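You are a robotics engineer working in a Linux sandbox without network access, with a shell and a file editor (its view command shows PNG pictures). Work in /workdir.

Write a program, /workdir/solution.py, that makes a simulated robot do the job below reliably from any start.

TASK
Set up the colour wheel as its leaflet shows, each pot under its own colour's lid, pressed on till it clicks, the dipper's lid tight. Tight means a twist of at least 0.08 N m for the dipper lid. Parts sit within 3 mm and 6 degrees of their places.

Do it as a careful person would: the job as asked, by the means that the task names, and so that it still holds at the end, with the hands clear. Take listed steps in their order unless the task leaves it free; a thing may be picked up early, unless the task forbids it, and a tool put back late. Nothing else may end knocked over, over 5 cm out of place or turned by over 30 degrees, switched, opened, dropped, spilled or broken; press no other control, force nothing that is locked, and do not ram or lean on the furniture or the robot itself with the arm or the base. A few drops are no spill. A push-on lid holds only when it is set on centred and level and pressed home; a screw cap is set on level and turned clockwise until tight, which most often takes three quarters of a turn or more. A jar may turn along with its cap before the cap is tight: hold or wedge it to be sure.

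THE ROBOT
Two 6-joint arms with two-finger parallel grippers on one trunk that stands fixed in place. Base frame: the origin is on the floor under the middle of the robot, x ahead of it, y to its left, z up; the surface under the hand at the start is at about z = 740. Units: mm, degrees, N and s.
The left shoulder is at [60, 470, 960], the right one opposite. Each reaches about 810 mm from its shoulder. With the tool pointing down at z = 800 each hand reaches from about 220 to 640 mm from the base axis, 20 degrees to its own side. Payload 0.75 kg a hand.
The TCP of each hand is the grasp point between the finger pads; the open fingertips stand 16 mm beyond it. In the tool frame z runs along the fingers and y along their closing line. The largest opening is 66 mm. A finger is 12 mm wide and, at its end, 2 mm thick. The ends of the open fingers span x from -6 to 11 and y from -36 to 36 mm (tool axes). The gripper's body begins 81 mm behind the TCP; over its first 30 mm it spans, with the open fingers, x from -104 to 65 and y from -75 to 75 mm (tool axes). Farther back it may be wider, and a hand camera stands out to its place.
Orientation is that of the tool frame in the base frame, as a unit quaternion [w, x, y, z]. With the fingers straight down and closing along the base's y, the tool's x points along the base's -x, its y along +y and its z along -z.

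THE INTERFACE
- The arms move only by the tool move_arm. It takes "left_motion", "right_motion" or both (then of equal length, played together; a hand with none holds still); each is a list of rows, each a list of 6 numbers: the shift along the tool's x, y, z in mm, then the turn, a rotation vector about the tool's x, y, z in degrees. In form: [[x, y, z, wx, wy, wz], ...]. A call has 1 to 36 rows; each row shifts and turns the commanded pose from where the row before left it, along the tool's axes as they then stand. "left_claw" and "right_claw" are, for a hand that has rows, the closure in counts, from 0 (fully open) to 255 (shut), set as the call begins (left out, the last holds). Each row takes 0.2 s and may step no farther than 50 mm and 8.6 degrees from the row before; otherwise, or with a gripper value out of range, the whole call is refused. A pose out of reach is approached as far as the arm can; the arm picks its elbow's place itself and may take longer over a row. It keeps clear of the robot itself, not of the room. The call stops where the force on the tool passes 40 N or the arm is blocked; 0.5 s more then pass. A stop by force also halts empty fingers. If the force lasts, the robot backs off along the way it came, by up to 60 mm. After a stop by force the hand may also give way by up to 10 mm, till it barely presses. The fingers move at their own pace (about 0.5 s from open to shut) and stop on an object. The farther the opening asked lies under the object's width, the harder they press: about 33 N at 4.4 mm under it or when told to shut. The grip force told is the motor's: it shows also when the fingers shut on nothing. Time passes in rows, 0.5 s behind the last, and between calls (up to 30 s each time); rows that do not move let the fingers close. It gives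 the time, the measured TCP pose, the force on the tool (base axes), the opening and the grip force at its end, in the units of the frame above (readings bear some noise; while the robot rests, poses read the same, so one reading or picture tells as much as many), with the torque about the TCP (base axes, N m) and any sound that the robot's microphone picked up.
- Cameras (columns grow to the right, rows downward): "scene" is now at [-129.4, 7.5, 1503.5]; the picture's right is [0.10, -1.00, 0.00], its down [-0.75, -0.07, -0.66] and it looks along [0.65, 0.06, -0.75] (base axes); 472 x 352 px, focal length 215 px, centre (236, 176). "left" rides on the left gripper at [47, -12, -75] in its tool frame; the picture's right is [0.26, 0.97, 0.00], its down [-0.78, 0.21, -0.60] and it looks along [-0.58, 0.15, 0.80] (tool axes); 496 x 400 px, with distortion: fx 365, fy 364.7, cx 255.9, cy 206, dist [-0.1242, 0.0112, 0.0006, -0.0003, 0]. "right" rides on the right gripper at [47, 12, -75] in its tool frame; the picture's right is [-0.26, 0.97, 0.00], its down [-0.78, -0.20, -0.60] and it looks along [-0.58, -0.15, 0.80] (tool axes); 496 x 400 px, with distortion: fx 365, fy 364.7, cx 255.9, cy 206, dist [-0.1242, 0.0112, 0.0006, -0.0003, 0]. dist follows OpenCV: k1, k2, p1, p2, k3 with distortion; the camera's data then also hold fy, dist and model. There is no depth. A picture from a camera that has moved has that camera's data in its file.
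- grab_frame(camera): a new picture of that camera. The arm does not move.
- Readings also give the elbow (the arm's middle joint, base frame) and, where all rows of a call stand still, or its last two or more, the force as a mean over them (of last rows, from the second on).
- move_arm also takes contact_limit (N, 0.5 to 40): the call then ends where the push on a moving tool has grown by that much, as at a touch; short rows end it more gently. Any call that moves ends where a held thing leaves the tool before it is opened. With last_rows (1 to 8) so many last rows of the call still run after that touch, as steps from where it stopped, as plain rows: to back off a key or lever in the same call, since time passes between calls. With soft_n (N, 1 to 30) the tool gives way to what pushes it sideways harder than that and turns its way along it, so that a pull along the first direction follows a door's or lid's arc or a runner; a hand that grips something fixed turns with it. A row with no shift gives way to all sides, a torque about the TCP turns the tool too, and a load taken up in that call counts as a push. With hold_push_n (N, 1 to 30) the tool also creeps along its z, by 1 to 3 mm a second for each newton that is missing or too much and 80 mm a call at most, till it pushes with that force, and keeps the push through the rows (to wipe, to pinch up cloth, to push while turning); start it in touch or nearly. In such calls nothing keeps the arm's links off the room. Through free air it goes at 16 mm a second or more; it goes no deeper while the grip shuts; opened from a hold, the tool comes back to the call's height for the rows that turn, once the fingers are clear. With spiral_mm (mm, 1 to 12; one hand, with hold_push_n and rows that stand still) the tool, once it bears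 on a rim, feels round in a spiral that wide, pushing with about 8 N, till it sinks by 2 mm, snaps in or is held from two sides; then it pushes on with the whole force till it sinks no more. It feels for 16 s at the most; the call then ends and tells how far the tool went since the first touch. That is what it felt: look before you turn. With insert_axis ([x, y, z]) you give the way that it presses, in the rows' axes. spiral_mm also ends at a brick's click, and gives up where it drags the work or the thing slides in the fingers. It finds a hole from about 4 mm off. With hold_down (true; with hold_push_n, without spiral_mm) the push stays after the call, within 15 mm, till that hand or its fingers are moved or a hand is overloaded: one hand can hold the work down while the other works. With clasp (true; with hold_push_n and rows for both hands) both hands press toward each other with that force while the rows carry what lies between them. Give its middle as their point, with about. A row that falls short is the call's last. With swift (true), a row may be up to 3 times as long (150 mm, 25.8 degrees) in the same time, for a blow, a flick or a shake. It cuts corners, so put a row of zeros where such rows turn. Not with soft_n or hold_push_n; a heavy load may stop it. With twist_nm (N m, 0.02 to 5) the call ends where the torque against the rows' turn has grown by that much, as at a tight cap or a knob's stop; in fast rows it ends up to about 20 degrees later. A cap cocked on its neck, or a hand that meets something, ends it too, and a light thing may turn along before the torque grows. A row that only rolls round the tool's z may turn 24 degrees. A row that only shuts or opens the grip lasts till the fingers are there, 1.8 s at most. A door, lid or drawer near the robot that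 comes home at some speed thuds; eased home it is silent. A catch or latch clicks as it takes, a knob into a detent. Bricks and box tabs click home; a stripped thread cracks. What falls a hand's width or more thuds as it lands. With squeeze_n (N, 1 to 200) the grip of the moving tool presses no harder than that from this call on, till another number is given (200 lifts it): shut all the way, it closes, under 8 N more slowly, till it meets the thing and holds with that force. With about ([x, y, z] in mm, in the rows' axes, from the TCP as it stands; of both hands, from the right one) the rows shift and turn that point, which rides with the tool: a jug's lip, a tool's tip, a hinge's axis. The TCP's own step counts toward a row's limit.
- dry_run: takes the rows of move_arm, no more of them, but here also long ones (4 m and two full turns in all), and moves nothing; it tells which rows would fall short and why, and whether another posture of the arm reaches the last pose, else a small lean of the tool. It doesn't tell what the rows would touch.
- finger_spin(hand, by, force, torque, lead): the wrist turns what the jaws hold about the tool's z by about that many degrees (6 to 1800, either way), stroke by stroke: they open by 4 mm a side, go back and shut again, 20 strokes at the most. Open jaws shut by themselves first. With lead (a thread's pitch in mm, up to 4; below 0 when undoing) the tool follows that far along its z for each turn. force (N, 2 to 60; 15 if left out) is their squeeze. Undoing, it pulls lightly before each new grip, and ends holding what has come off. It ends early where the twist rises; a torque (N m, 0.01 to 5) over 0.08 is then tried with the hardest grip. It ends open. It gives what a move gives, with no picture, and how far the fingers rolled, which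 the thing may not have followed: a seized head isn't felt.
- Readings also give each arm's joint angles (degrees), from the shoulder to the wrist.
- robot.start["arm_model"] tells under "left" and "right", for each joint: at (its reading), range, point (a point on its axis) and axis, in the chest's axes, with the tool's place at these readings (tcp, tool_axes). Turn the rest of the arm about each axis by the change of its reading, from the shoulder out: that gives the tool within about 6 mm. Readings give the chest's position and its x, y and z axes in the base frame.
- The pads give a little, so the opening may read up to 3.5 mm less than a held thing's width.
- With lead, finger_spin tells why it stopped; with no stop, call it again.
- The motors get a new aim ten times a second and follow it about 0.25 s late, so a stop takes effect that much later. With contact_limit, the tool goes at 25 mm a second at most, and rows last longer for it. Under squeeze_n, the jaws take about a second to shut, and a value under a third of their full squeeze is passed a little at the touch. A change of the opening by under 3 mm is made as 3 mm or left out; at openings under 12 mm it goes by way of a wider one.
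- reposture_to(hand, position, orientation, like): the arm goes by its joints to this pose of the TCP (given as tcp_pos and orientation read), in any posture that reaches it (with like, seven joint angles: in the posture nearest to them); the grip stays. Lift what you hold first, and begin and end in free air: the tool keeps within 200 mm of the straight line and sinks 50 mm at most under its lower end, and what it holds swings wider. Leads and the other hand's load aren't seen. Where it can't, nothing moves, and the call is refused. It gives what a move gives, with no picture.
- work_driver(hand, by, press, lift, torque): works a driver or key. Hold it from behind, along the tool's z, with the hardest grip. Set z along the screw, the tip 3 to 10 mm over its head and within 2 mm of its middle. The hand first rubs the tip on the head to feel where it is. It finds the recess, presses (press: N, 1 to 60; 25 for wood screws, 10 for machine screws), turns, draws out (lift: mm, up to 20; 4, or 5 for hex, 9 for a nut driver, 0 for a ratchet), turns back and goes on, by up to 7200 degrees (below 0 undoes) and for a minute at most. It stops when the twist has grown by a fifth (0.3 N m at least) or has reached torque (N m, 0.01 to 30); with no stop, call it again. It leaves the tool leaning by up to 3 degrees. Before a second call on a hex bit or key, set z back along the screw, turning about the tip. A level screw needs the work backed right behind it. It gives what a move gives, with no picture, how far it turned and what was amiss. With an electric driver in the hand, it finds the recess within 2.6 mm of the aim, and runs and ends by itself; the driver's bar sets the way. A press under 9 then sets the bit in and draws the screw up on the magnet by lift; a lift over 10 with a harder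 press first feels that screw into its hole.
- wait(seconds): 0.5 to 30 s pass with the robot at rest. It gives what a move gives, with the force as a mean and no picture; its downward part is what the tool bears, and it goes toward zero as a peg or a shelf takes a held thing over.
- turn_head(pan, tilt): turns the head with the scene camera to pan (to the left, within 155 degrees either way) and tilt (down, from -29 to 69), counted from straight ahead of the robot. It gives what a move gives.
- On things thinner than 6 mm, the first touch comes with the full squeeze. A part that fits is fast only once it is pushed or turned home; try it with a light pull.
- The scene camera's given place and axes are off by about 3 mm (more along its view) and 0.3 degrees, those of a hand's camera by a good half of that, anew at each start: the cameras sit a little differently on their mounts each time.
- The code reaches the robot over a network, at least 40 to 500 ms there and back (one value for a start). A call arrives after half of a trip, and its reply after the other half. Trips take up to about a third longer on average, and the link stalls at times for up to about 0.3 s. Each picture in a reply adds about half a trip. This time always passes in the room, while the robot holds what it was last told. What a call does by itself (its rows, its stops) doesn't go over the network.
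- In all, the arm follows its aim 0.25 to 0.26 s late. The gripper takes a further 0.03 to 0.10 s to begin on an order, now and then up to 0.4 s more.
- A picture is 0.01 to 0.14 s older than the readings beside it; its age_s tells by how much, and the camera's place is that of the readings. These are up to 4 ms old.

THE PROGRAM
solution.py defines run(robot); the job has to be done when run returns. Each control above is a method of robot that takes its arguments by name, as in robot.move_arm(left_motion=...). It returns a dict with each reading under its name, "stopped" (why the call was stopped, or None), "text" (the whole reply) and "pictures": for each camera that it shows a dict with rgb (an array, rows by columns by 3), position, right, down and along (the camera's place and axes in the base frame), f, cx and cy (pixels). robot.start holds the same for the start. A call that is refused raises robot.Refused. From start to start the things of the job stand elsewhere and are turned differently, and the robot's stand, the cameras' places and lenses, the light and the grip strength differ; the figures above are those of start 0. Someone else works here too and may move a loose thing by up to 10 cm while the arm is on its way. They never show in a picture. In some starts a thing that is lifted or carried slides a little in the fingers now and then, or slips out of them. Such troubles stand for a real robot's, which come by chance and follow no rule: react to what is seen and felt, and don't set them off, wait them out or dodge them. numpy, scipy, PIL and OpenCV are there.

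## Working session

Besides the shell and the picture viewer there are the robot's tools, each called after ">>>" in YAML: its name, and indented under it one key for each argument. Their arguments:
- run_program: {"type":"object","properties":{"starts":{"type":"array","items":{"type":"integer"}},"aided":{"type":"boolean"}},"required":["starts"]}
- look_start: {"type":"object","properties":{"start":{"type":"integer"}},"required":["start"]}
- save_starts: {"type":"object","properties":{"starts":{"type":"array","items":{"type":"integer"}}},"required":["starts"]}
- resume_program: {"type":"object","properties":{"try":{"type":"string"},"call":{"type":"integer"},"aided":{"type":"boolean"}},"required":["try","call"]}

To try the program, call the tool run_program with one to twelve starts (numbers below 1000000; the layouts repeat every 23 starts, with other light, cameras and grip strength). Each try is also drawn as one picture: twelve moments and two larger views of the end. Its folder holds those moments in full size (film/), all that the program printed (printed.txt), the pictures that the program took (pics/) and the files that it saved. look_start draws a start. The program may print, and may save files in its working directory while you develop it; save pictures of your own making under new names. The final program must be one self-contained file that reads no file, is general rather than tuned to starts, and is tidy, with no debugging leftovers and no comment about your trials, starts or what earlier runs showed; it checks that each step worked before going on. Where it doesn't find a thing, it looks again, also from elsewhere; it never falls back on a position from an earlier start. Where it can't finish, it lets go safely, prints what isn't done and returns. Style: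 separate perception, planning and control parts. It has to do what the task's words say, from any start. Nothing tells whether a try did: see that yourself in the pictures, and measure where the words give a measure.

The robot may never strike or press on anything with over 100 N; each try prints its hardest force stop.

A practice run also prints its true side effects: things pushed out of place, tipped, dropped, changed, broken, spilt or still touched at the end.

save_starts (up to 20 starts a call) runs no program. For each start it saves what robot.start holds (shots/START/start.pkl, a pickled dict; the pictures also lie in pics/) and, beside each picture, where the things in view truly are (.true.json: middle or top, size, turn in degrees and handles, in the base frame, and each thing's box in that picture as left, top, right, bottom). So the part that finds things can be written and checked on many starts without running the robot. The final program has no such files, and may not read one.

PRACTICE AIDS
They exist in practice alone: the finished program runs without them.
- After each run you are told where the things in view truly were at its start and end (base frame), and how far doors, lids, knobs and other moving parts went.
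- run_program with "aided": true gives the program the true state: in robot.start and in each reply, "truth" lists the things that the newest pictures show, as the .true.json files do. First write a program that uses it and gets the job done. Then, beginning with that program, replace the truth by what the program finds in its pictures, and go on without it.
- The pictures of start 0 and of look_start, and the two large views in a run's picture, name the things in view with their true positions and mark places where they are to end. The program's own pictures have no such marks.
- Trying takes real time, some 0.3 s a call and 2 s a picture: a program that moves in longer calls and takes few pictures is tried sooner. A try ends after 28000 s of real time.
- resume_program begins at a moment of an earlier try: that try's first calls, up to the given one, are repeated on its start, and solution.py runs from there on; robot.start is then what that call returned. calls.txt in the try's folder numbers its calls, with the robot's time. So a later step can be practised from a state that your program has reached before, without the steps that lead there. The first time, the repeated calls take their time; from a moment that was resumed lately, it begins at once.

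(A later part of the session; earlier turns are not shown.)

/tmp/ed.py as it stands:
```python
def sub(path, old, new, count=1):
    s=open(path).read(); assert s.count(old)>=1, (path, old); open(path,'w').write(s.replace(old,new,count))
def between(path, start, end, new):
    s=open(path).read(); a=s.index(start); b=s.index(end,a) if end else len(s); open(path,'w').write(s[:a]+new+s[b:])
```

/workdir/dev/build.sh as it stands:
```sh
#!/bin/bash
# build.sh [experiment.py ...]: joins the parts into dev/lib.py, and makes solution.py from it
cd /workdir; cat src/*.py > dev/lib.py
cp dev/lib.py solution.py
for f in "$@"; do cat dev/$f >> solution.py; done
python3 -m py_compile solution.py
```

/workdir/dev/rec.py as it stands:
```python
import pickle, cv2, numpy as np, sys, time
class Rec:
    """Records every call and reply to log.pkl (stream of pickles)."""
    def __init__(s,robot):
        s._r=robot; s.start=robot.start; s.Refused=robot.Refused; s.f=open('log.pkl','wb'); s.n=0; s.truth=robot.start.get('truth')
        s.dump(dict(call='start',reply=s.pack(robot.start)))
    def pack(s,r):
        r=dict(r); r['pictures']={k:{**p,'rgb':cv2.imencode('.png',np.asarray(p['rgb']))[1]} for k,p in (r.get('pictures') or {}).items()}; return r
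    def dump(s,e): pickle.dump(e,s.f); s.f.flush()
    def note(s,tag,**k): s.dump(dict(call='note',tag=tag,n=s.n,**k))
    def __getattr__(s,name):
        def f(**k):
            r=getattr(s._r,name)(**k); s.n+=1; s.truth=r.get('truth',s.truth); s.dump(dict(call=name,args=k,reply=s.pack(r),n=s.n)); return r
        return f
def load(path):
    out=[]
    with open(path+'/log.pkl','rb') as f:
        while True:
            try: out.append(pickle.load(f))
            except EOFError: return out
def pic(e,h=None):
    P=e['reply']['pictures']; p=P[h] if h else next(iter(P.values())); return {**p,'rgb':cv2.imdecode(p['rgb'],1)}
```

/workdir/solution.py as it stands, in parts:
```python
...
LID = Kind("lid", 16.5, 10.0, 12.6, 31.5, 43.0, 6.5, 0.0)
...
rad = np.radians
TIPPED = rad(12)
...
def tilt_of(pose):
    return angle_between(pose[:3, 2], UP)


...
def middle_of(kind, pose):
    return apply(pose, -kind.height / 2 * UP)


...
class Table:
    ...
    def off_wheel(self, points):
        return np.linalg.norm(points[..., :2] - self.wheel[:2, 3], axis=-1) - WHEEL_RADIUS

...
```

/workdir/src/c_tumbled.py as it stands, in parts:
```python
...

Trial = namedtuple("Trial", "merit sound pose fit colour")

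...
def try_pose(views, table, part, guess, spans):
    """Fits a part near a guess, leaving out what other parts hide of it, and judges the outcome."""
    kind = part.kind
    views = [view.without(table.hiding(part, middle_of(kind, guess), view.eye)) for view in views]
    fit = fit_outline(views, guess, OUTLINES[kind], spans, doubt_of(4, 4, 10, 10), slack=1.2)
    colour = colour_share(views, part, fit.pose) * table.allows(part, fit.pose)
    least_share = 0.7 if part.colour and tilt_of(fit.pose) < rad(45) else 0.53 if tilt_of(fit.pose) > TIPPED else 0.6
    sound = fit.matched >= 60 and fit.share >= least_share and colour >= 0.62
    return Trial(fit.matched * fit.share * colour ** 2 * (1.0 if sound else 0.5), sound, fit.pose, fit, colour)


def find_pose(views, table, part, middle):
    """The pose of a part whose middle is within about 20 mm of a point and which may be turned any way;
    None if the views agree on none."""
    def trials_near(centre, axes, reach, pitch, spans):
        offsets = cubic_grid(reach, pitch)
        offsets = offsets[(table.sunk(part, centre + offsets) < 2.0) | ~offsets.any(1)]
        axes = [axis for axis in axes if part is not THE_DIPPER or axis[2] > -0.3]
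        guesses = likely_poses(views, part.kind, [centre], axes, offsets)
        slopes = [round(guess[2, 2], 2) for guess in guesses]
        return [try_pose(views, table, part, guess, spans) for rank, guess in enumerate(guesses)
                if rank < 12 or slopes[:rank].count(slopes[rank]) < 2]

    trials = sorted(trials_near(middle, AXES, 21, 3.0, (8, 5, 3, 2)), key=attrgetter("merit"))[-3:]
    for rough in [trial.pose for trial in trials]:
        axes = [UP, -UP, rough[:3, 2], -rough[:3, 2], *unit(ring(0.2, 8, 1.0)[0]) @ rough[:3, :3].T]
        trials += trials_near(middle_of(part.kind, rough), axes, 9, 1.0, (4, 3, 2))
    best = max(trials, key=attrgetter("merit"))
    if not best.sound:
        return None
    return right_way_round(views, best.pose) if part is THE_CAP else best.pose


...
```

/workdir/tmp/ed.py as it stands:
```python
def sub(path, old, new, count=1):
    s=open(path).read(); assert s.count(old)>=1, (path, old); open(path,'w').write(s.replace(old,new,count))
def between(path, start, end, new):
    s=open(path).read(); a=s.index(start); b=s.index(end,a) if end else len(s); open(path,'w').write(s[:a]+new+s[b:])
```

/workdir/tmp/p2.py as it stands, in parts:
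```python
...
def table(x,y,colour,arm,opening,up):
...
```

```bash
cd /workdir; cat > tmp/e3.py <<'EOF'
from ed import *
P='src/c_tumbled.py'
sub(P,'"merit sound pose fit colour"','"merit sound pose"')
between(P,'    least_share = 0.7 if part.colour','def find_pose','''    tilt, exposed = tilt_of(fit.pose), table.off_wheel(middle_of(kind, fit.pose)) > 0
    plain = (part.colour and tilt < rad(45)) or (kind is LID and exposed)
    sound = fit.matched >= 60 and fit.share >= (0.7 if plain else 0.53 if tilt > TIPPED else 0.6) and colour >= 0.62
    return Trial(fit.matched * fit.share * colour ** 2 * (1.0 if sound else 0.5), sound, fit.pose)


''')
EOF
PYTHONPATH=tmp python3 tmp/e3.py && dev/build.sh && awk 'length>120{print FILENAME": "FNR}' src/*.py; python3 -m pyflakes solution.py 2>&1 | head; cat src/b_view.py
```

```text
python3.13: No module named pyflakes
# ======================================================================================
# Perception: pictures and edges
# ======================================================================================

def finger_line(line, side, opening, along):
    """Tool-frame points at the fractions `along` of a line on one finger."""
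    points = line[0] + np.asarray(along)[:, None] * (line[1] - line[0])
    return (points + [0.0, opening / 2, 0.0]) * [1.0, side, 1.0]


def camera_pose(picture):
    axes = np.array([picture["right"], picture["down"], picture["along"]], float).T
    return frame(nearest_rotation(axes), picture["position"])


class View:
    """A picture together with the pose of its camera."""

    def __init__(self, picture, pose):
        self.image = np.asarray(picture["rgb"], np.float32)
        self.focal = np.array([picture["f"], picture.get("fy", picture["f"])], float)
        self.centre = np.array([picture["cx"], picture["cy"]], float) - 0.5
        self.distortion = np.array(picture.get("dist", np.zeros(5)), float)
        self.pose = pose
        self.open = np.ones(self.image.shape[:2], np.float32)

    @property
    def eye(self):
        return self.pose[:3, 3]

    def project(self, points):
        local = (points - self.eye) @ self.pose[:3, :3]
        depth = np.maximum(local[..., 2], 1e-3)
        x, y = local[..., 0] / depth, local[..., 1] / depth
        k1, k2, p1, p2, k3 = self.distortion
        r2 = np.minimum(x * x + y * y, 2.5)
        gain = 1 + r2 * (k1 + r2 * (k2 + r2 * k3))
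        bent = np.stack([x * gain + 2 * p1 * x * y + p2 * (r2 + 2 * x * x),
                         y * gain + 2 * p2 * x * y + p1 * (r2 + 2 * y * y)], -1)
        return np.clip(bent * self.focal + self.centre, -1e4, 1e4)

    def rays(self, pixels):
        """Unit directions, in base axes, of the lines of sight through the pixels."""
        pixels = np.asarray(pixels, float)
        matrix = np.diag([*self.focal, 1.0])
        matrix[:2, 2] = self.centre
        flat = cv2.undistortPointsIter(pixels.reshape(-1, 1, 2), matrix, self.distortion,
                                       None, None, (3, 30, 1e-9)).reshape(pixels.shape)
        return unit(np.concatenate([flat, np.ones_like(flat[..., :1])], -1)) @ self.pose[:3, :3].T

    def on_level(self, pixels, z):
        rays = self.rays(pixels)
        return self.eye + rays * (z - self.eye[2]) / np.minimum(rays[..., 2:], -1e-3)

    def sample(self, pixels, layer=None):
        """Values of the picture, or of a layer of its size, at a list or grid of pixels."""
        grid = np.asarray(pixels, np.float32)
        if grid.ndim == 2:
            return self.sample(grid[None], layer)[0]
        return cv2.remap(self.image if layer is None else layer, grid[..., 0], grid[..., 1],
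                         cv2.INTER_LINEAR, borderMode=cv2.BORDER_CONSTANT)

    def shows(self, points):
        return self.sample(self.project(points), self.open) > 0.99

    def without(self, bodies):
        """This view with the convex outlines of some sets of points marked as covered."""
        other = copy.copy(self)
        other.open = self.open.copy()
        for points in bodies:
            if ((points - self.eye) @ self.pose[:3, 2]).min() > 20:
                hull = cv2.convexHull(np.round(self.project(points)).astype(np.int32))
                cv2.fillConvexPoly(other.open, hull, 0.0)
                cv2.polylines(other.open, [hull], True, 0.0, 3)
        return other

    def hide_fingers(self, tool, opening):
        for side in (-1, 1):
            outline = np.vstack([finger_line(FINGER_FRONT, side, opening, np.linspace(2.8, 0, 12)),
                                 finger_line(FINGER_TIP, side, opening, [1.0, 0.0]),
                                 finger_line(FINGER_BACK, side, opening, np.linspace(0, 1.6, 12))])
            pixels = self.project(apply(tool, outline))
            corner = [pixels[0, 0] + side * 500, pixels[-1, 1] + 500]
            polygon = np.round(np.vstack([pixels, corner])).astype(np.int32)
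            cv2.fillPoly(self.open, [polygon], 0.0)
            cv2.polylines(self.open, [polygon], True, 0.0, 5)


def warmth(colours):
    """High on bright wood, low on the grey mat."""
    return 1.5 * np.log(colours[..., 0] + 10) - np.log(colours[..., 2] + 10)


def edge_field(colours, seen):
    """For each point of a picture a complex number, of size 1 on a clear edge, whose angle is twice
    that of the way across the edge, counted from down the picture to its right."""
    colours = cv2.GaussianBlur(np.log(colours + 10), (0, 0), 0.7)
    slope = np.gradient(colours, axis=0) + 1j * np.gradient(colours, axis=1)
    return (slope ** 2).sum(2) / ((np.abs(slope) ** 2).sum(2) + 0.003) * cv2.erode(seen, np.ones((7, 7)))


class Overhead:
    """A view redrawn as from straight above, on a square grid round a centre and on its level."""

    def __init__(self, view, centre, half, pitch):
        self.pitch, self.centre = pitch, centre
        self.grid = self.offsets(half) + centre
        pixels = view.project(self.grid)
        self.colours = view.sample(pixels)
        self.seen = (view.sample(pixels, view.open) > 0.99).astype(np.float32)

    def offsets(self, half):
        return square_grid(half, self.pitch)

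    def mean(self, layer, zone):
        """A layer's mean over a zone round each point, and the share of the zone in view."""
        kernel = (zone / zone.sum()).astype(np.float32)
        total, cover = (cv2.filter2D(a.astype(np.float32), -1, kernel, borderType=cv2.BORDER_CONSTANT)
                        for a in (layer * self.seen, self.seen))
        return total / (cover + 1e-3), cover

    def contrast(self, layer, high, low, least=1.0):
        """How much a layer is higher in one zone than in another; it fades where less than the
        share `least` of them is in view."""
        (first, first_cover), (second, second_cover) = self.mean(layer, high), self.mean(layer, low)
        return (first - second) * np.clip(np.minimum(first_cover, second_cover) / least, 0, 1) ** 4

    def roundness(self, inner, outer):
        """How well edges run along a ring round each point, from -1 to 1."""
        edges = edge_field(self.colours, self.seen)
        offsets = self.offsets(outer) @ [1, 1j, 0]
        zone = (np.abs(offsets) > inner) & (np.abs(offsets) < outer)
        kernel = zone * np.exp(2j * np.angle(offsets)) / zone.sum()
        return sum(cv2.filter2D(part(edges).astype(np.float32), -1, part(kernel).astype(np.float32),
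                                borderType=cv2.BORDER_CONSTANT) for part in (np.real, np.imag))

    def peak(self, layer, reach=np.inf):
        """A layer's highest value within reach of the centre, and its place."""
        layer = np.where(np.abs(self.grid - self.centre).max(2) <= reach, layer, -np.inf)
        index = np.unravel_index(layer.argmax(), layer.shape)
        return layer[index], self.grid[index]


DARKER, BRIGHTER, WHITER, WARMER, ANY = range(5)


class Outline:
    """Edges expected on a body, in its own frame: points, the edges' directions there, the
    way across them, and how the picture changes when going that way."""

    def __init__(self):
        self.points, self.along, self.across = np.zeros((3, 0, 3))
        self.change = np.zeros(0, int)

    def add(self, points, along, across, change):
        self.points = np.vstack([self.points, points])
        self.along = np.vstack([self.along, np.broadcast_to(along, points.shape)])
        self.across = np.vstack([self.across, np.broadcast_to(across, points.shape)])
        self.change = np.r_[self.change, np.full(len(points), change)]
        return self

    def add_circle(self, centre, radius, count, change, keep=None):
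        points, outward = ring(radius, count)
        if keep is not None:
            points, outward = points[keep(outward)], outward[keep(outward)]
        return self.add(points + centre, np.cross(UP, outward), outward, change)


def find_edges(view, pose, outline, span):
    """Looks up to `span` pixels across each point of a posed outline for its edge.
    Gives the edges' pixels, their normals, which were in view and which were found."""
    points = apply(pose, outline.points)
    pixels = view.project(points)
    along = view.project(points + 0.05 * unit(outline.along) @ pose[:3, :3].T) - pixels
    across = view.project(points + 0.05 * outline.across @ pose[:3, :3].T) - pixels
    normals = unit(along[:, ::-1] * [1, -1])
    normals *= np.where((normals * across).sum(1) < 0, -1, 1)[:, None]
    offsets = np.arange(-span - 3, span + 3.1, 0.5)
    probes = pixels[:, None] + offsets[None, :, None] * normals[:, None]
    clear = view.sample(probes, view.open) > 0.99
    slope = 2 * gaussian_filter1d(view.sample(probes), 2, axis=1, order=1)
    inside = view.sample(pixels - 3 * normals)
    lacking = inside.max(1, keepdims=True) - inside + 1.0
    whitening = (slope * (lacking / lacking.sum(1, keepdims=True))[:, None]).sum(2)
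    choices = [-slope.mean(2), slope.mean(2), whitening, slope[..., 0] - slope[..., 2], np.sqrt((slope ** 2).mean(2))]
    strength = np.choose(outline.change[:, None], choices)
    before, middle, after = strength[:, 5:-7], strength[:, 6:-6], strength[:, 7:-5]
    peak = (middle >= before) & (middle > after) & (middle > 2.0) & clear[:, 3:-9] & clear[:, 9:-3]
    enough = np.maximum(8.0, 0.5 * np.where(peak, middle, 0).max(1, keepdims=True))
    score = np.where(peak, np.minimum(middle, enough) * np.exp(-(offsets[6:-6] / span) ** 2), 0)
    best = score.argmax(1)
    a, b, c = (s[np.arange(len(best)), best] for s in (before, middle, after))
    distance = offsets[best + 6] + 0.25 * np.clip((a - c) / np.minimum(a - 2 * b + c, -1e-6), -2, 2)
    in_view = clear[:, len(offsets) // 2]
    return pixels + distance[:, None] * normals, normals, in_view, in_view & (score.max(1) > 0)


class Fit:
    """A fitted pose, with how many outline points were in view and how many lay on edges."""

    def __init__(self, pose, in_view, matched):
        self.pose, self.in_view, self.matched = pose, in_view, matched

    @property
    def share(self):
        return self.matched / max(self.in_view, 1)


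def fit_outline(views, pose, outline, spans, doubt, prior=None, slack=0.8):
    """Fits a body's pose to the edges in one or more views, searching ever closer.
    `doubt` is the spread of the prior pose: shifts and turns along the base axes, or a matrix
    with one such step in each column.
    `outline` may be a function of the view and the pose, for edges that depend on them.
    An edge within `slack` pixels of its place counts as a match."""
    prior = pose if prior is None else prior
    stiffness = np.diag(1 / np.square(doubt)) if np.ndim(doubt) == 1 else np.linalg.inv(doubt @ doubt.T)
    in_view, errors = 0, np.zeros(0)
    for span in spans:
        sightings, in_view = [], 0
        for view in views:
            shape = outline(view, pose) if callable(outline) else outline
            pixels, normals, visible, found = find_edges(view, pose, shape, span)
            sightings.append((view, shape.points[found], pixels[found], normals[found]))
            in_view += visible.sum()

        def misfit(trial):
            return np.concatenate([((view.project(apply(trial, points)) - pixels) * normals).sum(1)
                                   for view, points, pixels, normals in sightings])

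        scale = max(0.75 * slack, span / 3)
        for _ in range(3):
            errors = misfit(pose)
            slopes = np.stack([(misfit(nudged(pose, step)) - errors) / step.sum()
                               for step in np.diag([0.01] * 3 + [1e-4] * 3)], 1)
            weights = 1 / (1 + (errors / scale) ** 2) ** 2 / (2 * scale) ** 2
            pull = slopes.T @ (weights * errors) + stiffness @ step_between(prior, pose)
            pose = nudged(pose, -np.linalg.solve(slopes.T @ (slopes * weights[:, None]) + stiffness, pull))
        errors = misfit(pose)
    return Fit(pose, in_view, int((np.abs(errors) < slack).sum()))


def doubt_of(level, height, tilt, spin):
    """Spread of a pose: mm sideways and in height, degrees of tilt and of spin."""
    return np.array([level, level, height, rad(tilt), rad(tilt), rad(spin)])


def locate_camera(pictures, mount):
    """The camera's pose on the hand, from the fingers' outline in its (picture, opening)s."""
    views = {View(picture, mount): opening for picture, opening in pictures}

    def fingers(view, _):
        outline = Outline()
        for side in (-1, 1):
            for line, ends, across in ((FINGER_TIP, (0.2, 0.8), (0, -side, 1)),
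                                       (FINGER_BACK, (0, 1), (-1, -side, 0)),
                                       (FINGER_FRONT, (0, 1), (1, 0, 1))):
                points = finger_line(line, side, views[view], np.linspace(*ends, 8))
                outline.add(points, points[1] - points[0], across, BRIGHTER)
        return outline

    fits = [fit_outline(list(views), upright(shift), fingers, (12, 6, 3, 2), doubt_of(3, 3, 0.2, 0.2), np.eye(4))
            for shift in cubic_grid(5, 2.5)]
    return inverse(max(fits, key=lambda fit: fit.matched).pose) @ mount


# ======================================================================================
# Perception: the mat and the wheel
# ======================================================================================

def search_mat(view, centre):
    """The pose of the grey mat, which lies under the given point, on the wooden table."""
    plan = Overhead(view, np.r_[centre[:2], MAT_Z], 800, 6.0)
    best = (-np.inf, None)
    for spin in rad(np.arange(-12, 13, 2)):
        off = (np.abs(plan.offsets(480) @ turn_z(spin))[..., :2] - MAT_HALF).max(2)
        score, place = plan.peak(plan.contrast(warmth(plan.colours), abs(off - 14) < 12, abs(off + 14) < 12, 0.5), 300)
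        best = max(best, (score, frame(turn_z(spin), place)), key=lambda found: found[0])
    return best[1]


def mat_outline():
    outline = Outline()
    for outward in direction(np.arange(4) * np.pi / 2):
        along = np.cross(UP, outward)
        spread = np.abs(along[:2]) @ MAT_HALF - 15
        points = outward * np.r_[MAT_HALF, 0.0] + np.arange(-spread, spread, 12)[:, None] * along
        outline.add(points, along, outward, WARMER)
    return outline


def well_direction(colour):
    """Direction of a colour's well in the wheel's frame, whose x points at the yellow dot."""
    return direction(-COLOURS.index(colour) * np.pi / 4)


def wheel_outline(empty_wells=COLOURS, empty_socket=True, dots=True):
    outline = Outline().add_circle(0.0, WHEEL_RADIUS, 160, DARKER)
    for colour in empty_wells:
        outline.add_circle(WELL_RING * well_direction(colour), WELL_RADIUS, 36, BRIGHTER)
    for colour in DOTTED if dots else ():
        outline.add_circle(DOT_RING * well_direction(colour), DOT_RADIUS, 20, ANY)
    for normal in direction(np.pi / 6 + np.arange(6 if empty_socket else 0) * np.pi / 3):
        along = np.cross(UP, normal)
        outline.add(SOCKET_APOTHEM * normal + np.linspace(-11, 11, 10)[:, None] * along,
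                    along, normal, BRIGHTER)
    return outline


def search_wheel(view, guess, reach, empty_wells=COLOURS):
    """Finds the bright wheel and its dark wells within `reach` of a guessed pose and within a
    sixteenth of a turn.  Gives its pose and its contrast, about 1 at best."""
    plan = Overhead(view, guess[:3, 3], reach + WHEEL_RADIUS + 14, 1.5)
    light = np.log(plan.colours.mean(2) + 10)
    wood = (plan.colours[..., 0] > 1.15 * plan.colours[..., 2]).astype(np.float32)
    radius = np.linalg.norm(plan.offsets(23), axis=2)
    well = (np.tanh(2 * plan.contrast(light, abs(radius - 20) < 2.5, radius < 14))
            * plan.mean(wood, radius < 22.5)[0] ** 4)
    radius = np.linalg.norm(plan.offsets(WHEEL_RADIUS + 14), axis=2) - WHEEL_RADIUS
    rim = np.tanh(4 * plan.contrast(warmth(plan.colours), abs(radius + 7) < 5, abs(radius - 8) < 5, least=0.3))
    best = (-np.inf, guess)
    for spin in rad(np.arange(-21, 24, 3)):
        rotation = turn_z(spin) @ guess[:3, :3]
        shifts = [np.round(WELL_RING / plan.pitch * rotation @ well_direction(c)).astype(int) for c in empty_wells]
        total = (3 * rim + sum(np.roll(well, -shift[:2], (0, 1)) for shift in shifts)) / (3 + len(shifts))
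        score, place = plan.peak(total - 0.02 * abs(spin), reach)
        best = max(best, (score, frame(rotation, place)), key=lambda found: found[0])
    return best[1], best[0]


def recognise_wheel(view, guess, outline, spans, least):
    """The wheel's pose near a guess, where at least so many points of its outline match; None if it
    isn't there.  It is also sought up to a centimetre off, where a match has to be a clear one."""
    doubt, prior = doubt_of(6, 1.0, 0.3, 4), levelled(guess, WHEEL_Z)
    fit = fit_outline([view], guess, outline, spans, doubt, prior)
    if fit.share < 0.55:
        fits = [fit_outline([view], shifted(guess, step), outline, (12, 6, 3, 2), doubt, prior)
                for step in ring(7.0, 6)[0]]
        fit, least = max(fits, key=lambda fit: fit.matched), max(least, 40)
    return fit.pose if fit.matched >= least and fit.share >= 0.55 else None


def orient_wheel(views, pose):
    """Turns a wheel pose by eighths so that its x points at the yellow dot."""
    spots = np.vstack([np.zeros((1, 3)), ring(2.5, 6)[0]])
    tints = np.zeros((8, 3))
    for view in views:
        for index, colour in enumerate(COLOURS):
            dot = apply(pose, DOT_RING * well_direction(colour) + spots)
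            wood = apply(pose, DOT_RING * turn_z(0.2) @ well_direction(colour) + spots)
            if view.shows(np.vstack([dot, wood])).all():
                dot, wood = (np.log(view.sample(view.project(p)).mean(0) + 10) for p in (dot, wood))
                tints[index] += dot - wood
    tints -= tints.mean(1, keepdims=True)
    expected = {"yellow": (0.3, 0.5, -0.8), "red": (0.8, -0.6, -0.2), "blue": (-0.6, -0.2, 0.8)}
    scores = [sum(tints[(COLOURS.index(colour) + k) % 8] @ expected[colour] for colour in DOTTED)
              for k in range(8)]
    return pose @ frame(turn_z(-np.argmax(scores) * np.pi / 4), 0.0)


def sight_bare_wheel(view, guess, oriented):
    """The empty wheel's pose as a camera sees it whose own pose is far from sure; None if it
    isn't there.  Unless the guess is `oriented`, its turn is found from the dots."""
    doubt = doubt_of(10, 10, 5, 5)
    pose, contrast = search_wheel(view, guess, 140)
    if contrast < 0.3:
        return None
    pose = fit_outline([view], pose, wheel_outline(empty_socket=False, dots=False), (14, 10, 6, 4), doubt).pose
    fit = fit_outline([view], pose if oriented else orient_wheel([view], pose), wheel_outline(), (8, 5, 3, 2), doubt)
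    return fit.pose if fit.matched > 120 and fit.share > 0.55 else None


ArmModel = namedtuple("ArmModel", "chain mount sightings")
ARM_DOUBT = np.r_[rad([1.0, 0.6, 0.6, 2.5, 2.0, 4.0]), [1.5] * 3, 1.2, 1.2, 0.4, [0.3] * 3, rad([0.2] * 3)]


def fit_arms(models, wheel):
    """Fits the errors of one arm or both to their sightings of the wheel, each being joint angles
    and the wheel's pose as seen from the camera.  Gives each arm's true chain and camera mount,
    the wheel's pose and the greatest misfit in mm."""
    spread = np.r_[doubt_of(30, 0.2, 0.05, 10), np.tile(ARM_DOUBT, len(models))]
    weights = np.outer([2.5 / max(1.0, np.linalg.norm(seen[:3, 3]) / 200)
                        for model in models for _, seen in model.sightings], [1, 1, 1, 150, 150, 150])

    def unpack(scaled):
        errors = scaled * spread
        return ([(model.chain.corrected(own[:12]), nudged(model.mount, own[12:]))
                 for model, own in zip(models, errors[6:].reshape(len(models), -1))], nudged(wheel, errors[:6]))

    def steps(scaled):
        truths, true_wheel = unpack(scaled)
        return np.array([step_between(true_wheel, chain.pose(angles) @ mount @ seen)
                         for model, (chain, mount) in zip(models, truths) for angles, seen in model.sightings])

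    best = least_squares(lambda scaled: np.r_[scaled, (steps(scaled) * weights).ravel()], np.zeros(len(spread)),
                         method="lm", xtol=1e-4, ftol=1e-4).x
    return (*unpack(best), np.abs(steps(best)[:, :3]).max())
```

```bash
cd /workdir; cat src/c_parts.py; grep -n "yellow lid\|orange lid" runs/042_start167/trace.txt | cut -c1-170 | head -40
```

```text
# ======================================================================================
# Perception: the parts
# ======================================================================================

HUES = np.array([53.0, 22.0, 1.0, 329.0, 270.0, 229.0, 183.0, 104.0])
SWINGS = rad([5, -5, 10, -10, 16, -16, 23, -23, 31, -31])

Sighting = namedtuple("Sighting", "part eye pose quality")


def facing(view, pose):
    """The camera as seen from a part: its direction across the part's axis, and the sine of its
    height above the part's top."""
    toward = unit(apply(inverse(pose), view.eye))
    return unit(toward * [1, 1, 0]), toward[2]


def silhouette(view, pose, radius, top, bottom, change):
    """The edges of a cylinder about a part's axis that stand against what lies behind it."""
    eye, outline = apply(inverse(pose), view.eye), Outline()
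    points, outward = ring(radius, 60)
    for height, way in ((top, 1), (bottom, -1)):
        keep = (outward @ eye > radius) != (way * (eye[2] - height) > 0)
        outline.add(points[keep] + height * UP, np.cross(UP, outward[keep]), outward[keep] + way * UP, change)
    if np.hypot(*eye[:2]) > abs(eye[2]):
        for out in direction(heading(eye) + np.array([1, -1]) * np.arccos(radius / np.hypot(*eye[:2]))):
            outline.add(radius * out + np.arange(bottom + 2, top - 1, 2.0)[:, None] * UP, UP, out, change)
    return outline


def pot_outline(view, pose):
    """The paint's edge in the top, which blur draws in from afar; for a pot that lies or is seen
    from low down, also the edges round its side."""
    if overturned(pose):
        return silhouette(view, pose, PAINT_RADIUS, -NECK_HEIGHT, -PAINT_DEPTH, ANY)
    near, rise = facing(view, pose)
    outline, lying = Outline(), tilt_of(pose) > rad(45)
    if rise > (0.3 if lying else 0.15):
        outline.add_circle(0.0, POT.face - 0.0025 * max(0.0, np.linalg.norm(pose[:3, 3] - view.eye) - 140), 48, WHITER)
    if lying or rise <= 0.15:
        side = np.cross(UP, near)
        angles = rad(np.linspace(-60, 60, 16))[:, None]
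        arc = near * np.cos(angles) + side * np.sin(angles)
        outline.add(NECK_RADIUS * arc - NECK_HEIGHT * UP, np.cross(UP, arc), UP, WHITER)
        if rise < 0.6:
            outline.add(PAINT_RADIUS * arc - PAINT_DEPTH * UP, np.cross(UP, arc), -UP, WHITER)
            for out in (side, -side):
                outline.add(PAINT_RADIUS * out + near - np.linspace(9, 29, 14)[:, None] * UP, UP, out, WHITER)
    return outline


def lid_outline(view, pose):
    """The edge of the coloured top; for a lid that is tipped far, also those of its white body."""
    _, rise = facing(view, pose)
    standing = tilt_of(pose) < rad(45) and rise > 0.15
    outline = Outline() if standing else silhouette(view, pose, LID.radius, 0.0, -LID.height, ANY)
    if rise < -0.3:
        outline.add_circle(-LID.height * UP, HOLLOW_RADIUS, 48, BRIGHTER)
    return outline.add_circle(0.0, LID.face, 48, WHITER) if rise > 0.15 else outline


def tipped_dipper_outline(view, pose):
    """The rim, the sides of the body and, if it lies, the edges of those flats of the foot that face the camera."""
    near, rise = facing(view, pose)
    outline = Outline().add_circle(0.0, RIM_RADII[1], 40, ANY, lambda outward: (outward @ near > 0) | (rise > 0.1))
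    for out in (np.cross(UP, near), np.cross(near, UP)):
        outline.add(DIPPER.width / 2 * out + 2 * near - np.linspace(9, 32, 8)[:, None] * UP, UP, out, ANY)
    for normal in direction(np.arange(6 if lies(pose) else 0) * np.pi / 3):
        along, foot = np.cross(UP, normal), HEX_APOTHEM * normal - DIPPER.height * UP
        if normal @ unit(apply(inverse(pose), view.eye) - foot) > 0.1:
            for height in HEX_HEIGHTS:
                outline.add(foot + height * UP + np.linspace(-11, 11, 8)[:, None] * along, along, UP, ANY)
            for end in HEX_APOTHEM * np.tan(np.pi / 6) * np.array([along, -along]):
                outline.add(foot + end + np.linspace(4, 13, 4)[:, None] * UP, UP, end, ANY)
    return outline


def dipper_outline(view, pose):
    """The edges of the rim and, from close by, of the shoulder under it."""
    if tilt_of(pose) > rad(27):
        return tipped_dipper_outline(view, pose)
    near, _ = facing(view, pose)
    distance = np.linalg.norm(pose[:3, 3] - view.eye)
    outline = Outline().add_circle(0.0, RIM_RADII[0], 60, ANY)
    outline.add_circle(0.0, RIM_RADII[1], 60, ANY, lambda outward: (outward @ near < 0.0) | (distance < 110))
    if distance < 160:
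        outline.add_circle(-SHOULDER_DEPTH * UP, DIPPER.width / 2, 60, ANY, lambda outward: outward @ near > 0.3)
    return outline


def cap_outline(view, pose):
    return silhouette(view, pose, CAP.radius, 0.0, 0.5 - CAP.height, BRIGHTER)


OUTLINES = {POT: pot_outline, LID: lid_outline, DIPPER: dipper_outline, CAP: cap_outline}


def fit_part(view, kind, guess, reach, doubt=None):
    """Fits a part that is within `reach` mm of a guessed pose; without a doubt, a resting one."""
    scale = view.focal[0] / np.linalg.norm(guess[:3, 3] - view.eye)
    spans = [round(reach * scale / 1.7 ** k) for k in range(6) if reach * scale / 1.7 ** k > 3] + [3, 2]
    slack = scale * (1.0 if kind.height > kind.radius and tilt_of(guess) > rad(45) else 0.35)
    doubt = resting_doubt(guess) if doubt is None else doubt
    return fit_outline([view], guess, OUTLINES[kind], spans, doubt, slack=max(1.0, slack))


def resting_doubt(pose):
    """How far from a guess a part may be that lies, leans or stands."""
    if lies(pose):
        return doubt_of(5, 0.5, 0.5, 15)
    return doubt_of(5, 3, 6, 0.01) if tilt_of(pose) > rad(4) else doubt_of(5, 0.5, 0.3, 0.01)


def ways_to_rest(view, table, kind, pixel):
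    """The poses in which a part's top could show round a pixel: upright or, for a lid, leaning
    down from an edge."""
    ways = []
    for level in (WHEEL_Z, MAT_Z, TABLE_Z):
        top = view.on_level(pixel, level + kind.height)
        if table.floor(top, 4.0) >= level >= table.floor(top, kind.radius - 10):
            ways.append(upright(top))
    points, outward = ring(kind.radius + 4, 24)
    levels = table.floor(view.on_level(pixel, MAT_Z + kind.height / 2) + points)
    if kind.height < kind.radius and np.ptp(levels) > 0:
        downhill = unit((levels.mean() - levels) @ outward)
        ways.append(stance(view.on_level(pixel, levels.min() + kind.height + kind.radius / 2.3), UP + 0.6 * downhill))
    return ways


def colours_at(view, pose, points):
    """The picture's colours at those points of a part that are in view."""
    points = apply(pose, points)
    return view.sample(view.project(points))[view.shows(points)]


def hsv_of(colour):
    return cv2.cvtColor(np.float32([[colour]]), cv2.COLOR_RGB2HSV)[0, 0]


def colour_index(hue):
    return np.abs(wrap(np.asarray(hue)[..., None] - HUES, 360)).argmin(-1)


def paint_and_white(view, kind, pose):
    """Colours seen on a pot's or lid's paint, and on its white rim."""
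    near, rise = facing(view, pose)
    if rise > 0.5 or kind is LID:
        return colours_at(view, pose, ring(8.0, 16)[0]), colours_at(view, pose, ring(1.09 * kind.face, 24)[0])
    arc = np.array([turn_z(angle) @ near for angle in rad(np.arange(-40, 41, 10))])
    return (colours_at(view, pose, PAINT_RADIUS * arc - 18 * UP), colours_at(view, pose, NECK_RADIUS * arc - 3 * UP))


def colour_of(view, kind, pose):
    """The colour of a pot or lid in that pose; None unless paint lies beside white there."""
    paint, white = paint_and_white(view, kind, pose)
    if min(len(paint), len(white)) < 4:
        return None
    paint, white = np.median(paint, 0), white[white.min(1).argsort()[-len(white) // 3]]
    (hue, saturation, _), tinge = hsv_of(paint), hsv_of(white)[1]
    if saturation > 0.14 and tinge < min(0.3, 0.6 * saturation) and white.min() > max(120, paint.min() + 30):
        return COLOURS[colour_index(hue)]
    return None


def kind_by_rim(view, pose, face):
    """Whether a coloured top of that radius has a lid's broad white rim or a pot's narrow one."""
    paint, *rim = (colours_at(view, pose, ring(share * face, 32)[0]).min(1) for share in (0.7, 1.06, 1.12, 1.18))
    white = np.percentile(np.concatenate(rim), 90)
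    return POT if white - np.percentile(rim[-1], 35) > 0.26 * (white - np.median(paint)) else LID


def patches(view, masks, areas, level):
    """Middles, in pixels, of the compact patches in some masks whose area in mm² is in a range."""
    found = []
    for mask in masks:
        _, _, stats, middles = cv2.connectedComponentsWithStats(np.uint8(mask & (view.open > 0)), connectivity=4)
        compact = (stats[:, 4] > 80) & (stats[:, 4] > 0.45 * stats[:, 2] * stats[:, 3])
        for size, middle in zip(stats[1:, 4][compact[1:]], middles[1:][compact[1:]]):
            sight = view.on_level(middle, level) - view.eye
            area = size * (sight @ view.pose[:3, 2] / view.focal[0]) ** 2
            if areas[0] < area < areas[1] and all(np.linalg.norm(middle - other) > 4 for other in found):
                found.append(middle)
    return found


def standing_at(view, table, pixel, height):
    """The point on a pixel's line of sight that is that high above what lies under it."""
    for level in (WHEEL_Z, MAT_Z, TABLE_Z):
        point = view.on_level(pixel, level + height)
        if table.floor(point) >= level:
            return point


def sight_standing(view, table, pixel):
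    """Sightings of a pot or lid whose top shows round a pixel."""
    found = []
    for kind in (POT, LID):
        for guess in ways_to_rest(view, table, kind, pixel):
            fit = fit_part(view, kind, guess, 4.0)
            colour = colour_of(view, kind, fit.pose) if fit.in_view > 42 and fit.share > 0.65 else None
            if colour and kind_by_rim(view, fit.pose, kind.face) is kind:
                found.append(Sighting(Part(kind, colour), view.eye, fit.pose, fit.share))
    return found


def sight_lying(view, table, pixel):
    """Sightings of a lying pot whose side shows round a pixel."""
    middle = standing_at(view, table, pixel, POT.radius)
    axes = direction(rad(np.arange(0, 360, 5)))
    around = view.sample(view.project(middle + 8 * UP + np.arange(12.0, 22.0)[:, None, None] * axes))
    whiteness = (2 * around.min(2) - around.max(2)).max(0)
    axis = axes[gaussian_filter1d(whiteness, 4, mode="wrap").argmax()]
    fit = fit_part(view, POT, stance(middle + 22 * axis, axis), 5.0)
    colour = colour_of(view, POT, fit.pose) if fit.matched > 36 and fit.share > 0.65 else None
    return [Sighting(Part(POT, colour), view.eye, fit.pose, 0.6 * fit.share)] if colour else []


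def sight_painted(view, table):
    """The pots and lids in a view."""
    hue, saturation, value = cv2.split(cv2.cvtColor(cv2.GaussianBlur(view.image, (0, 0), 0.7), cv2.COLOR_RGB2HSV))
    index = np.where(value > 40, colour_index(np.arange(361))[hue.astype(int)], -1)
    masks = [(index == k) & (saturation > least) for least in (0.62, 0.48, 0.34, 0.22, 0.13) for k in range(len(HUES))]
    found = []
    for pixel in patches(view, masks, (200, 1300), WHEEL_Z):
        if table.holds(view.on_level(pixel, WHEEL_Z)):
            found += sight_standing(view, table, pixel) or sight_lying(view, table, pixel)
    return found


def sight_cap(view, table):
    """Sightings of the black lid."""
    value = cv2.GaussianBlur(view.image, (0, 0), 1.0).max(2)
    found = []
    for pixel in patches(view, [value < most for most in (60, 80, 100, 120)], (1100, 3000), MAT_Z):
        middle = standing_at(view, table, pixel, CAP.height / 2)
        if table.holds(middle):
            fit = fit_part(view, CAP, upright(middle + CAP.height / 2 * UP), 6.0, doubt_of(5, 1, 5, 0.01))
            if fit.matched > 28 and fit.share > 0.6:
                found.append(Sighting(THE_CAP, view.eye, fit.pose, fit.matched / 56))
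    return found


def search_rim(view, centre, reach):
    """The likeliest place for the dipper's rim near a centre and on its level: a round edge about
    a bright, colourless inside.  Gives its score, about 0.7 at best, and the place."""
    plan = Overhead(view, centre, reach + 32, 0.6)
    radius = np.linalg.norm(plan.offsets(30), axis=2)
    brighter = plan.contrast(np.log(plan.colours.min(2) + 10), radius < 17, abs(radius - 25) < 4, 0.7)
    tinge = plan.mean(1 - plan.colours.min(2) / (plan.colours.max(2) + 1), radius < 10)[0]
    likely = np.clip(0.8 + 4 * brighter, 0, 1) * np.clip(2.8 - 10 * tinge, 0, 1)
    return plan.peak(plan.roundness(18.2, 20.6) * np.maximum(likely, 0.8 * (reach < 20)), reach)


def sight_dipper(view, table):
    score, middle = search_rim(view, view.on_level(view.centre, MAT_Z + DIPPER.height), 140)
    if score < 0.42 or not table.holds(middle):
        return []
    guess = upright(standing_at(view, table, view.project(middle), DIPPER.height))
    return [Sighting(THE_DIPPER, view.eye, fit_part(view, DIPPER, guess, 1.0).pose, score)]


def sight_parts(view, table):
    """Sightings of the parts that aren't seated yet."""
    view = view.without([apply(table.wheel @ seat, part_shape(part.kind)) for part, seat in table.seated.items()])
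    found = sight_painted(view, table)
    found += [] if THE_CAP in table.seated else sight_cap(view, table)
    found += [] if THE_DIPPER in table.seated else sight_dipper(view, table)
    return [sighting for sighting in found if sighting.part not in table.seated]


def mistaken(sighting, poses):
    """Whether a sighting shows the top of another part, of the same colour, whose pose is known."""
    sight = unit(sighting.pose[:3, 3] - sighting.eye)
    return any(part != sighting.part and part.colour == sighting.part.colour
               and np.linalg.norm(np.cross(sight, pose[:3, 3] - sighting.eye)) < 10 for part, pose in poses.items())


def agree(sightings):
    """The pose of each part on which most sightings agree."""
    def support(one):
        return one.quality / 2 + sum(other.quality for other in sightings if other.part == one.part
                                     and np.linalg.norm(other.pose[:3, 3] - one.pose[:3, 3]) < 8
                                     and angle_between(other.pose[:3, 2], one.pose[:3, 2]) < rad(15))

    poses = {}
    for sighting in sorted(sightings, key=support, reverse=True):
        if sighting.part not in poses and not mistaken(sighting, poses):
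            poses[sighting.part] = sighting.pose
    return poses


def bears_colour(view, part, pose):
    """Whether a part's own colour shows where it would in that pose, as it is or in the light on its rim."""
    if not part.colour or (part.kind is LID and facing(view, pose)[1] < 0.15):
        return True
    paint, white = paint_and_white(view, part.kind, pose)
    hues = [hsv_of(paint.mean(0) / light)[0] for light in (1.0, white.max(0, initial=1.0))] if len(paint) else []
    return any(abs(wrap(hue - HUES[COLOURS.index(part.colour)], 360)) < 35 for hue in hues)


def best_fit(view, part, guesses, doubt):
    """The pose of a part that is close to the first guess or else to another; None if it isn't."""
    fits = []
    for guess in guesses:
        fits.append(fit_part(view, part.kind, guess, 2.0 if part.kind is DIPPER else 4.0, doubt))
        if fits[0].share > 0.8 or fits[-1].share > 0.9:
            break
    fit = max(fits, key=lambda fit: fit.matched * (1.08 if fit is fits[0] else 1.0))
    if angle_between(fit.pose[:3, 2], guesses[0][:3, 2]) > rad(4):
        fit = fit_part(view, part.kind, fit.pose, 1.0, doubt)
    return fit.pose if fit.matched >= 18 and fit.share > 0.55 and bears_colour(view, part, fit.pose) else None


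def recognise(view, part, guess, doubt=None):
    """The pose of a part that is expected within about 8 mm of a guess; None if it isn't there."""
    if part.kind is DIPPER and tilt_of(guess) < TIPPED:
        offsets = square_grid(8, 0.5).reshape(-1, 3)
        [likely] = likely_poses([view], DIPPER, [middle_of(DIPPER, guess)], [guess[:3, 2]], offsets)
        score, middle = search_rim(view, likely[:3, 3], 1.3)
        return fit_part(view, DIPPER, frame(guess[:3, :3], middle), 1.0, doubt).pose if score > 0.25 else None
    return best_fit(view, part, [guess, *(shifted(guess, offset) for offset in ring(6.0, 6)[0])], doubt)


def recognise_held(view, part, tool, guess):
    """The pose of a part between the fingers.  They centre it, but it may have slid along them or
    swung about the line between the pads.  None if it isn't seen."""
    pinch = apply(tool, TIP - [0.0, 0.0, part.kind.inset + 2])
    forward = np.cross(tool[:3, 1], UP)
    guesses = [shifted(guess, ahead * forward - slide * UP) for ahead in (0, 3, -3, 6, -6) for slide in (0, 3, 6, 9)]
    guesses += [frame(turn(swing * tool[:3, 1]), pinch) @ shifted(guess, -pinch) for swing in SWINGS]
    axes = guess[:3, :3] @ turn_z(heading(guess[:3, :3].T @ tool[:3, 1]))
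    spreads = np.r_[1.0, 3.0, 3.0, rad([1.0 if part.kind is DIPPER else 2.0, 0.8, 0.01])]
    return best_fit(view, part, guesses, np.kron(np.eye(2), axes) * spreads)


def orient_dipper(sights):
    """The heading of a flat of the dipper's foot, from (view, pose)s of the standing dipper."""
    spins = rad(np.arange(0, 60, 0.5))
    normals = direction(spins[:, None] + np.arange(6) * np.pi / 3)[:, :, None]
    edges = HEX_APOTHEM * normals + np.linspace(-12, 12, 12)[:, None] * np.cross(UP, normals)
    scores = np.zeros(len(spins))
    for view, pose in sights:
        near = normals @ unit((view.eye - pose[:3, 3]) * [1, 1, 0]) > 0.1
        for height in HEX_HEIGHTS:
            points = pose[:3, 3] + edges + (height - DIPPER.height) * UP
            inside, outside = (view.sample(view.project(points + step * normals).reshape(len(spins), -1, 2)).mean(2)
                               for step in (-0.7, 0.7))
            drop = np.tanh(5 * np.log((inside + 10) / (outside + 10))).reshape(points.shape[:3])
            scores += (drop * near * view.shows(points.reshape(len(spins), -1, 3)).reshape(drop.shape)).sum((1, 2))
    return spins[gaussian_filter1d(scores, 3, mode="wrap").argmax()]
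577: 763  > install orange lid
578: 763   > carry orange lid
579: 765    < recognise orange lid [ 430.3 -482.1  761.9]<0.0@-13 = [ 430.6 -482.7  761.9]<0.0@-25
580: 765    < locate orange lid = None
581: 765    plan orange lid [ 430.6 -482.7  761.9]<0.0@-25 Move(1.5 R lean 8 goal None)
582: 768    < recognise orange lid [ 430.6 -482.7  761.9]<0.0@-25 = [ 430.3 -482.7  761.7]<0.0@17
584: 773    < pick R orange lid [ 0.7  1.2 10.4]<172.0@60 = True
586: 777     < recognise orange lid [ 563.2 -184.4  838.1]<0.6@57 = [ 562.8 -184.8  838.1]<0.6@55
599: 786   < recognise orange lid [ 555.9 -188.5  796.5]<0.0@-117 [3.  3.  3.  0.1 0.1 0. ] = [ 555.5 -188.8  796.5]<0.2@-152
600: 786   < inspect R orange lid = True
601: 786   > press R orange lid
606: 793  > install yellow lid
607: 793   > carry yellow lid
608: 795    < recognise yellow lid [ 431.2 -481.5  761.9]<0.0@-94 = None
610: 801    < find_pose yellow lid [ 348.1 -438.6  756.5] = None
611: 809    < find_pose yellow lid [ 641.1 -614.1  756.5] = None
612: 817    < find_pose yellow lid [ 664.  -616.2  756.5] = None
613: 824    < find_pose yellow lid [ 683.2 -587.5  756.5] = None
614: 826    < recognise yellow lid [ 431.2 -481.5  761.9]<0.0@-94 = None
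616: 832    < find_pose yellow lid [ 604.4 -555.7  756.5] = None
617: 838    < find_pose yellow lid [ 623.9 -419.7  768.5] = None
618: 845    < find_pose yellow lid [ 647.5 -565.5  756.5] = None
619: 852    < find_pose yellow lid [ 669.1 -570.4  756.5] = None
620: 861    < find_pose yellow lid [ 690.2 -575.2  756.5] = None
621: 867    < find_pose yellow lid [ 710.1 -420.9  768.5] = None
622: 873    < find_pose yellow lid [ 712.5 -557.2  756.5] = None
623: 881    < find_pose yellow lid [ 712.8 -568.   756.5] = None
624: 883    < recognise yellow lid [ 431.2 -481.5  761.9]<0.0@-94 = None
626: 889    < find_pose yellow lid [ 367.6 -408.4  756.5] = None
627: 895    < find_pose yellow lid [ 297.  -483.9  756.5] = None
628: 902    < find_pose yellow lid [ 539.2 -561.5  756.5] = None
629: 908    < find_pose yellow lid [ 557.4 -564.8  756.5] = None
630: 914    < find_pose yellow lid [ 301.3 -395.9  756.5] = [ 298.8 -397.3  749.5]<2.2@-8
631: 914    < locate yellow lid = None
632: 914    plan yellow lid [ 298.6 -397.3  750. ]<0.0@-8 Move(1.4 R lean 16 goal None)
633: 917    < recognise yellow lid [ 298.6 -397.3  750. ]<0.0@-8 = [ 298.7 -398.   749.8]<0.0@112
635: 921    < pick R yellow lid [ 0.2 -0.4 10.5]<164.0@120 = True
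637: 925     < recognise yellow lid [ 577.7 -141.7  836.5]<1.2@31 = [ 577.3 -142.   835.9]<1.2@33
650: 937   < recognise yellow lid [ 575.9 -140.5  796.1]<0.0@113 [3.  3.  3.  0.1 0.1 0. ] = [ 575.7 -140.8  796.7]<0.3@-167
651: 937   < inspect R yellow lid = True
```

```bash
cd /workdir; cmp solution.py dev/lib.py && wc -l solution.py && grep -n "open(\|pickle\|import \|print(" solution.py; mkdir -p keep && cp solution.py keep/solution_049.py; rm -rf src_bak_049; cp -r src src_bak_049
```

```text
2451 solution.py
10:import copy
11:from collections import namedtuple
12:from contextlib import suppress
13:from functools import lru_cache
14:from operator import attrgetter
16:import cv2
17:import numpy as np
18:from scipy.ndimage import gaussian_filter1d, maximum_filter1d
19:from scipy.optimize import least_squares
20:from scipy.spatial.transform import Rotation
2448:        print(f"Stopped: {trouble}.")
2449:        print("Not done:", ", ".join(str(part) for part in STEPS if part not in job.done))
```

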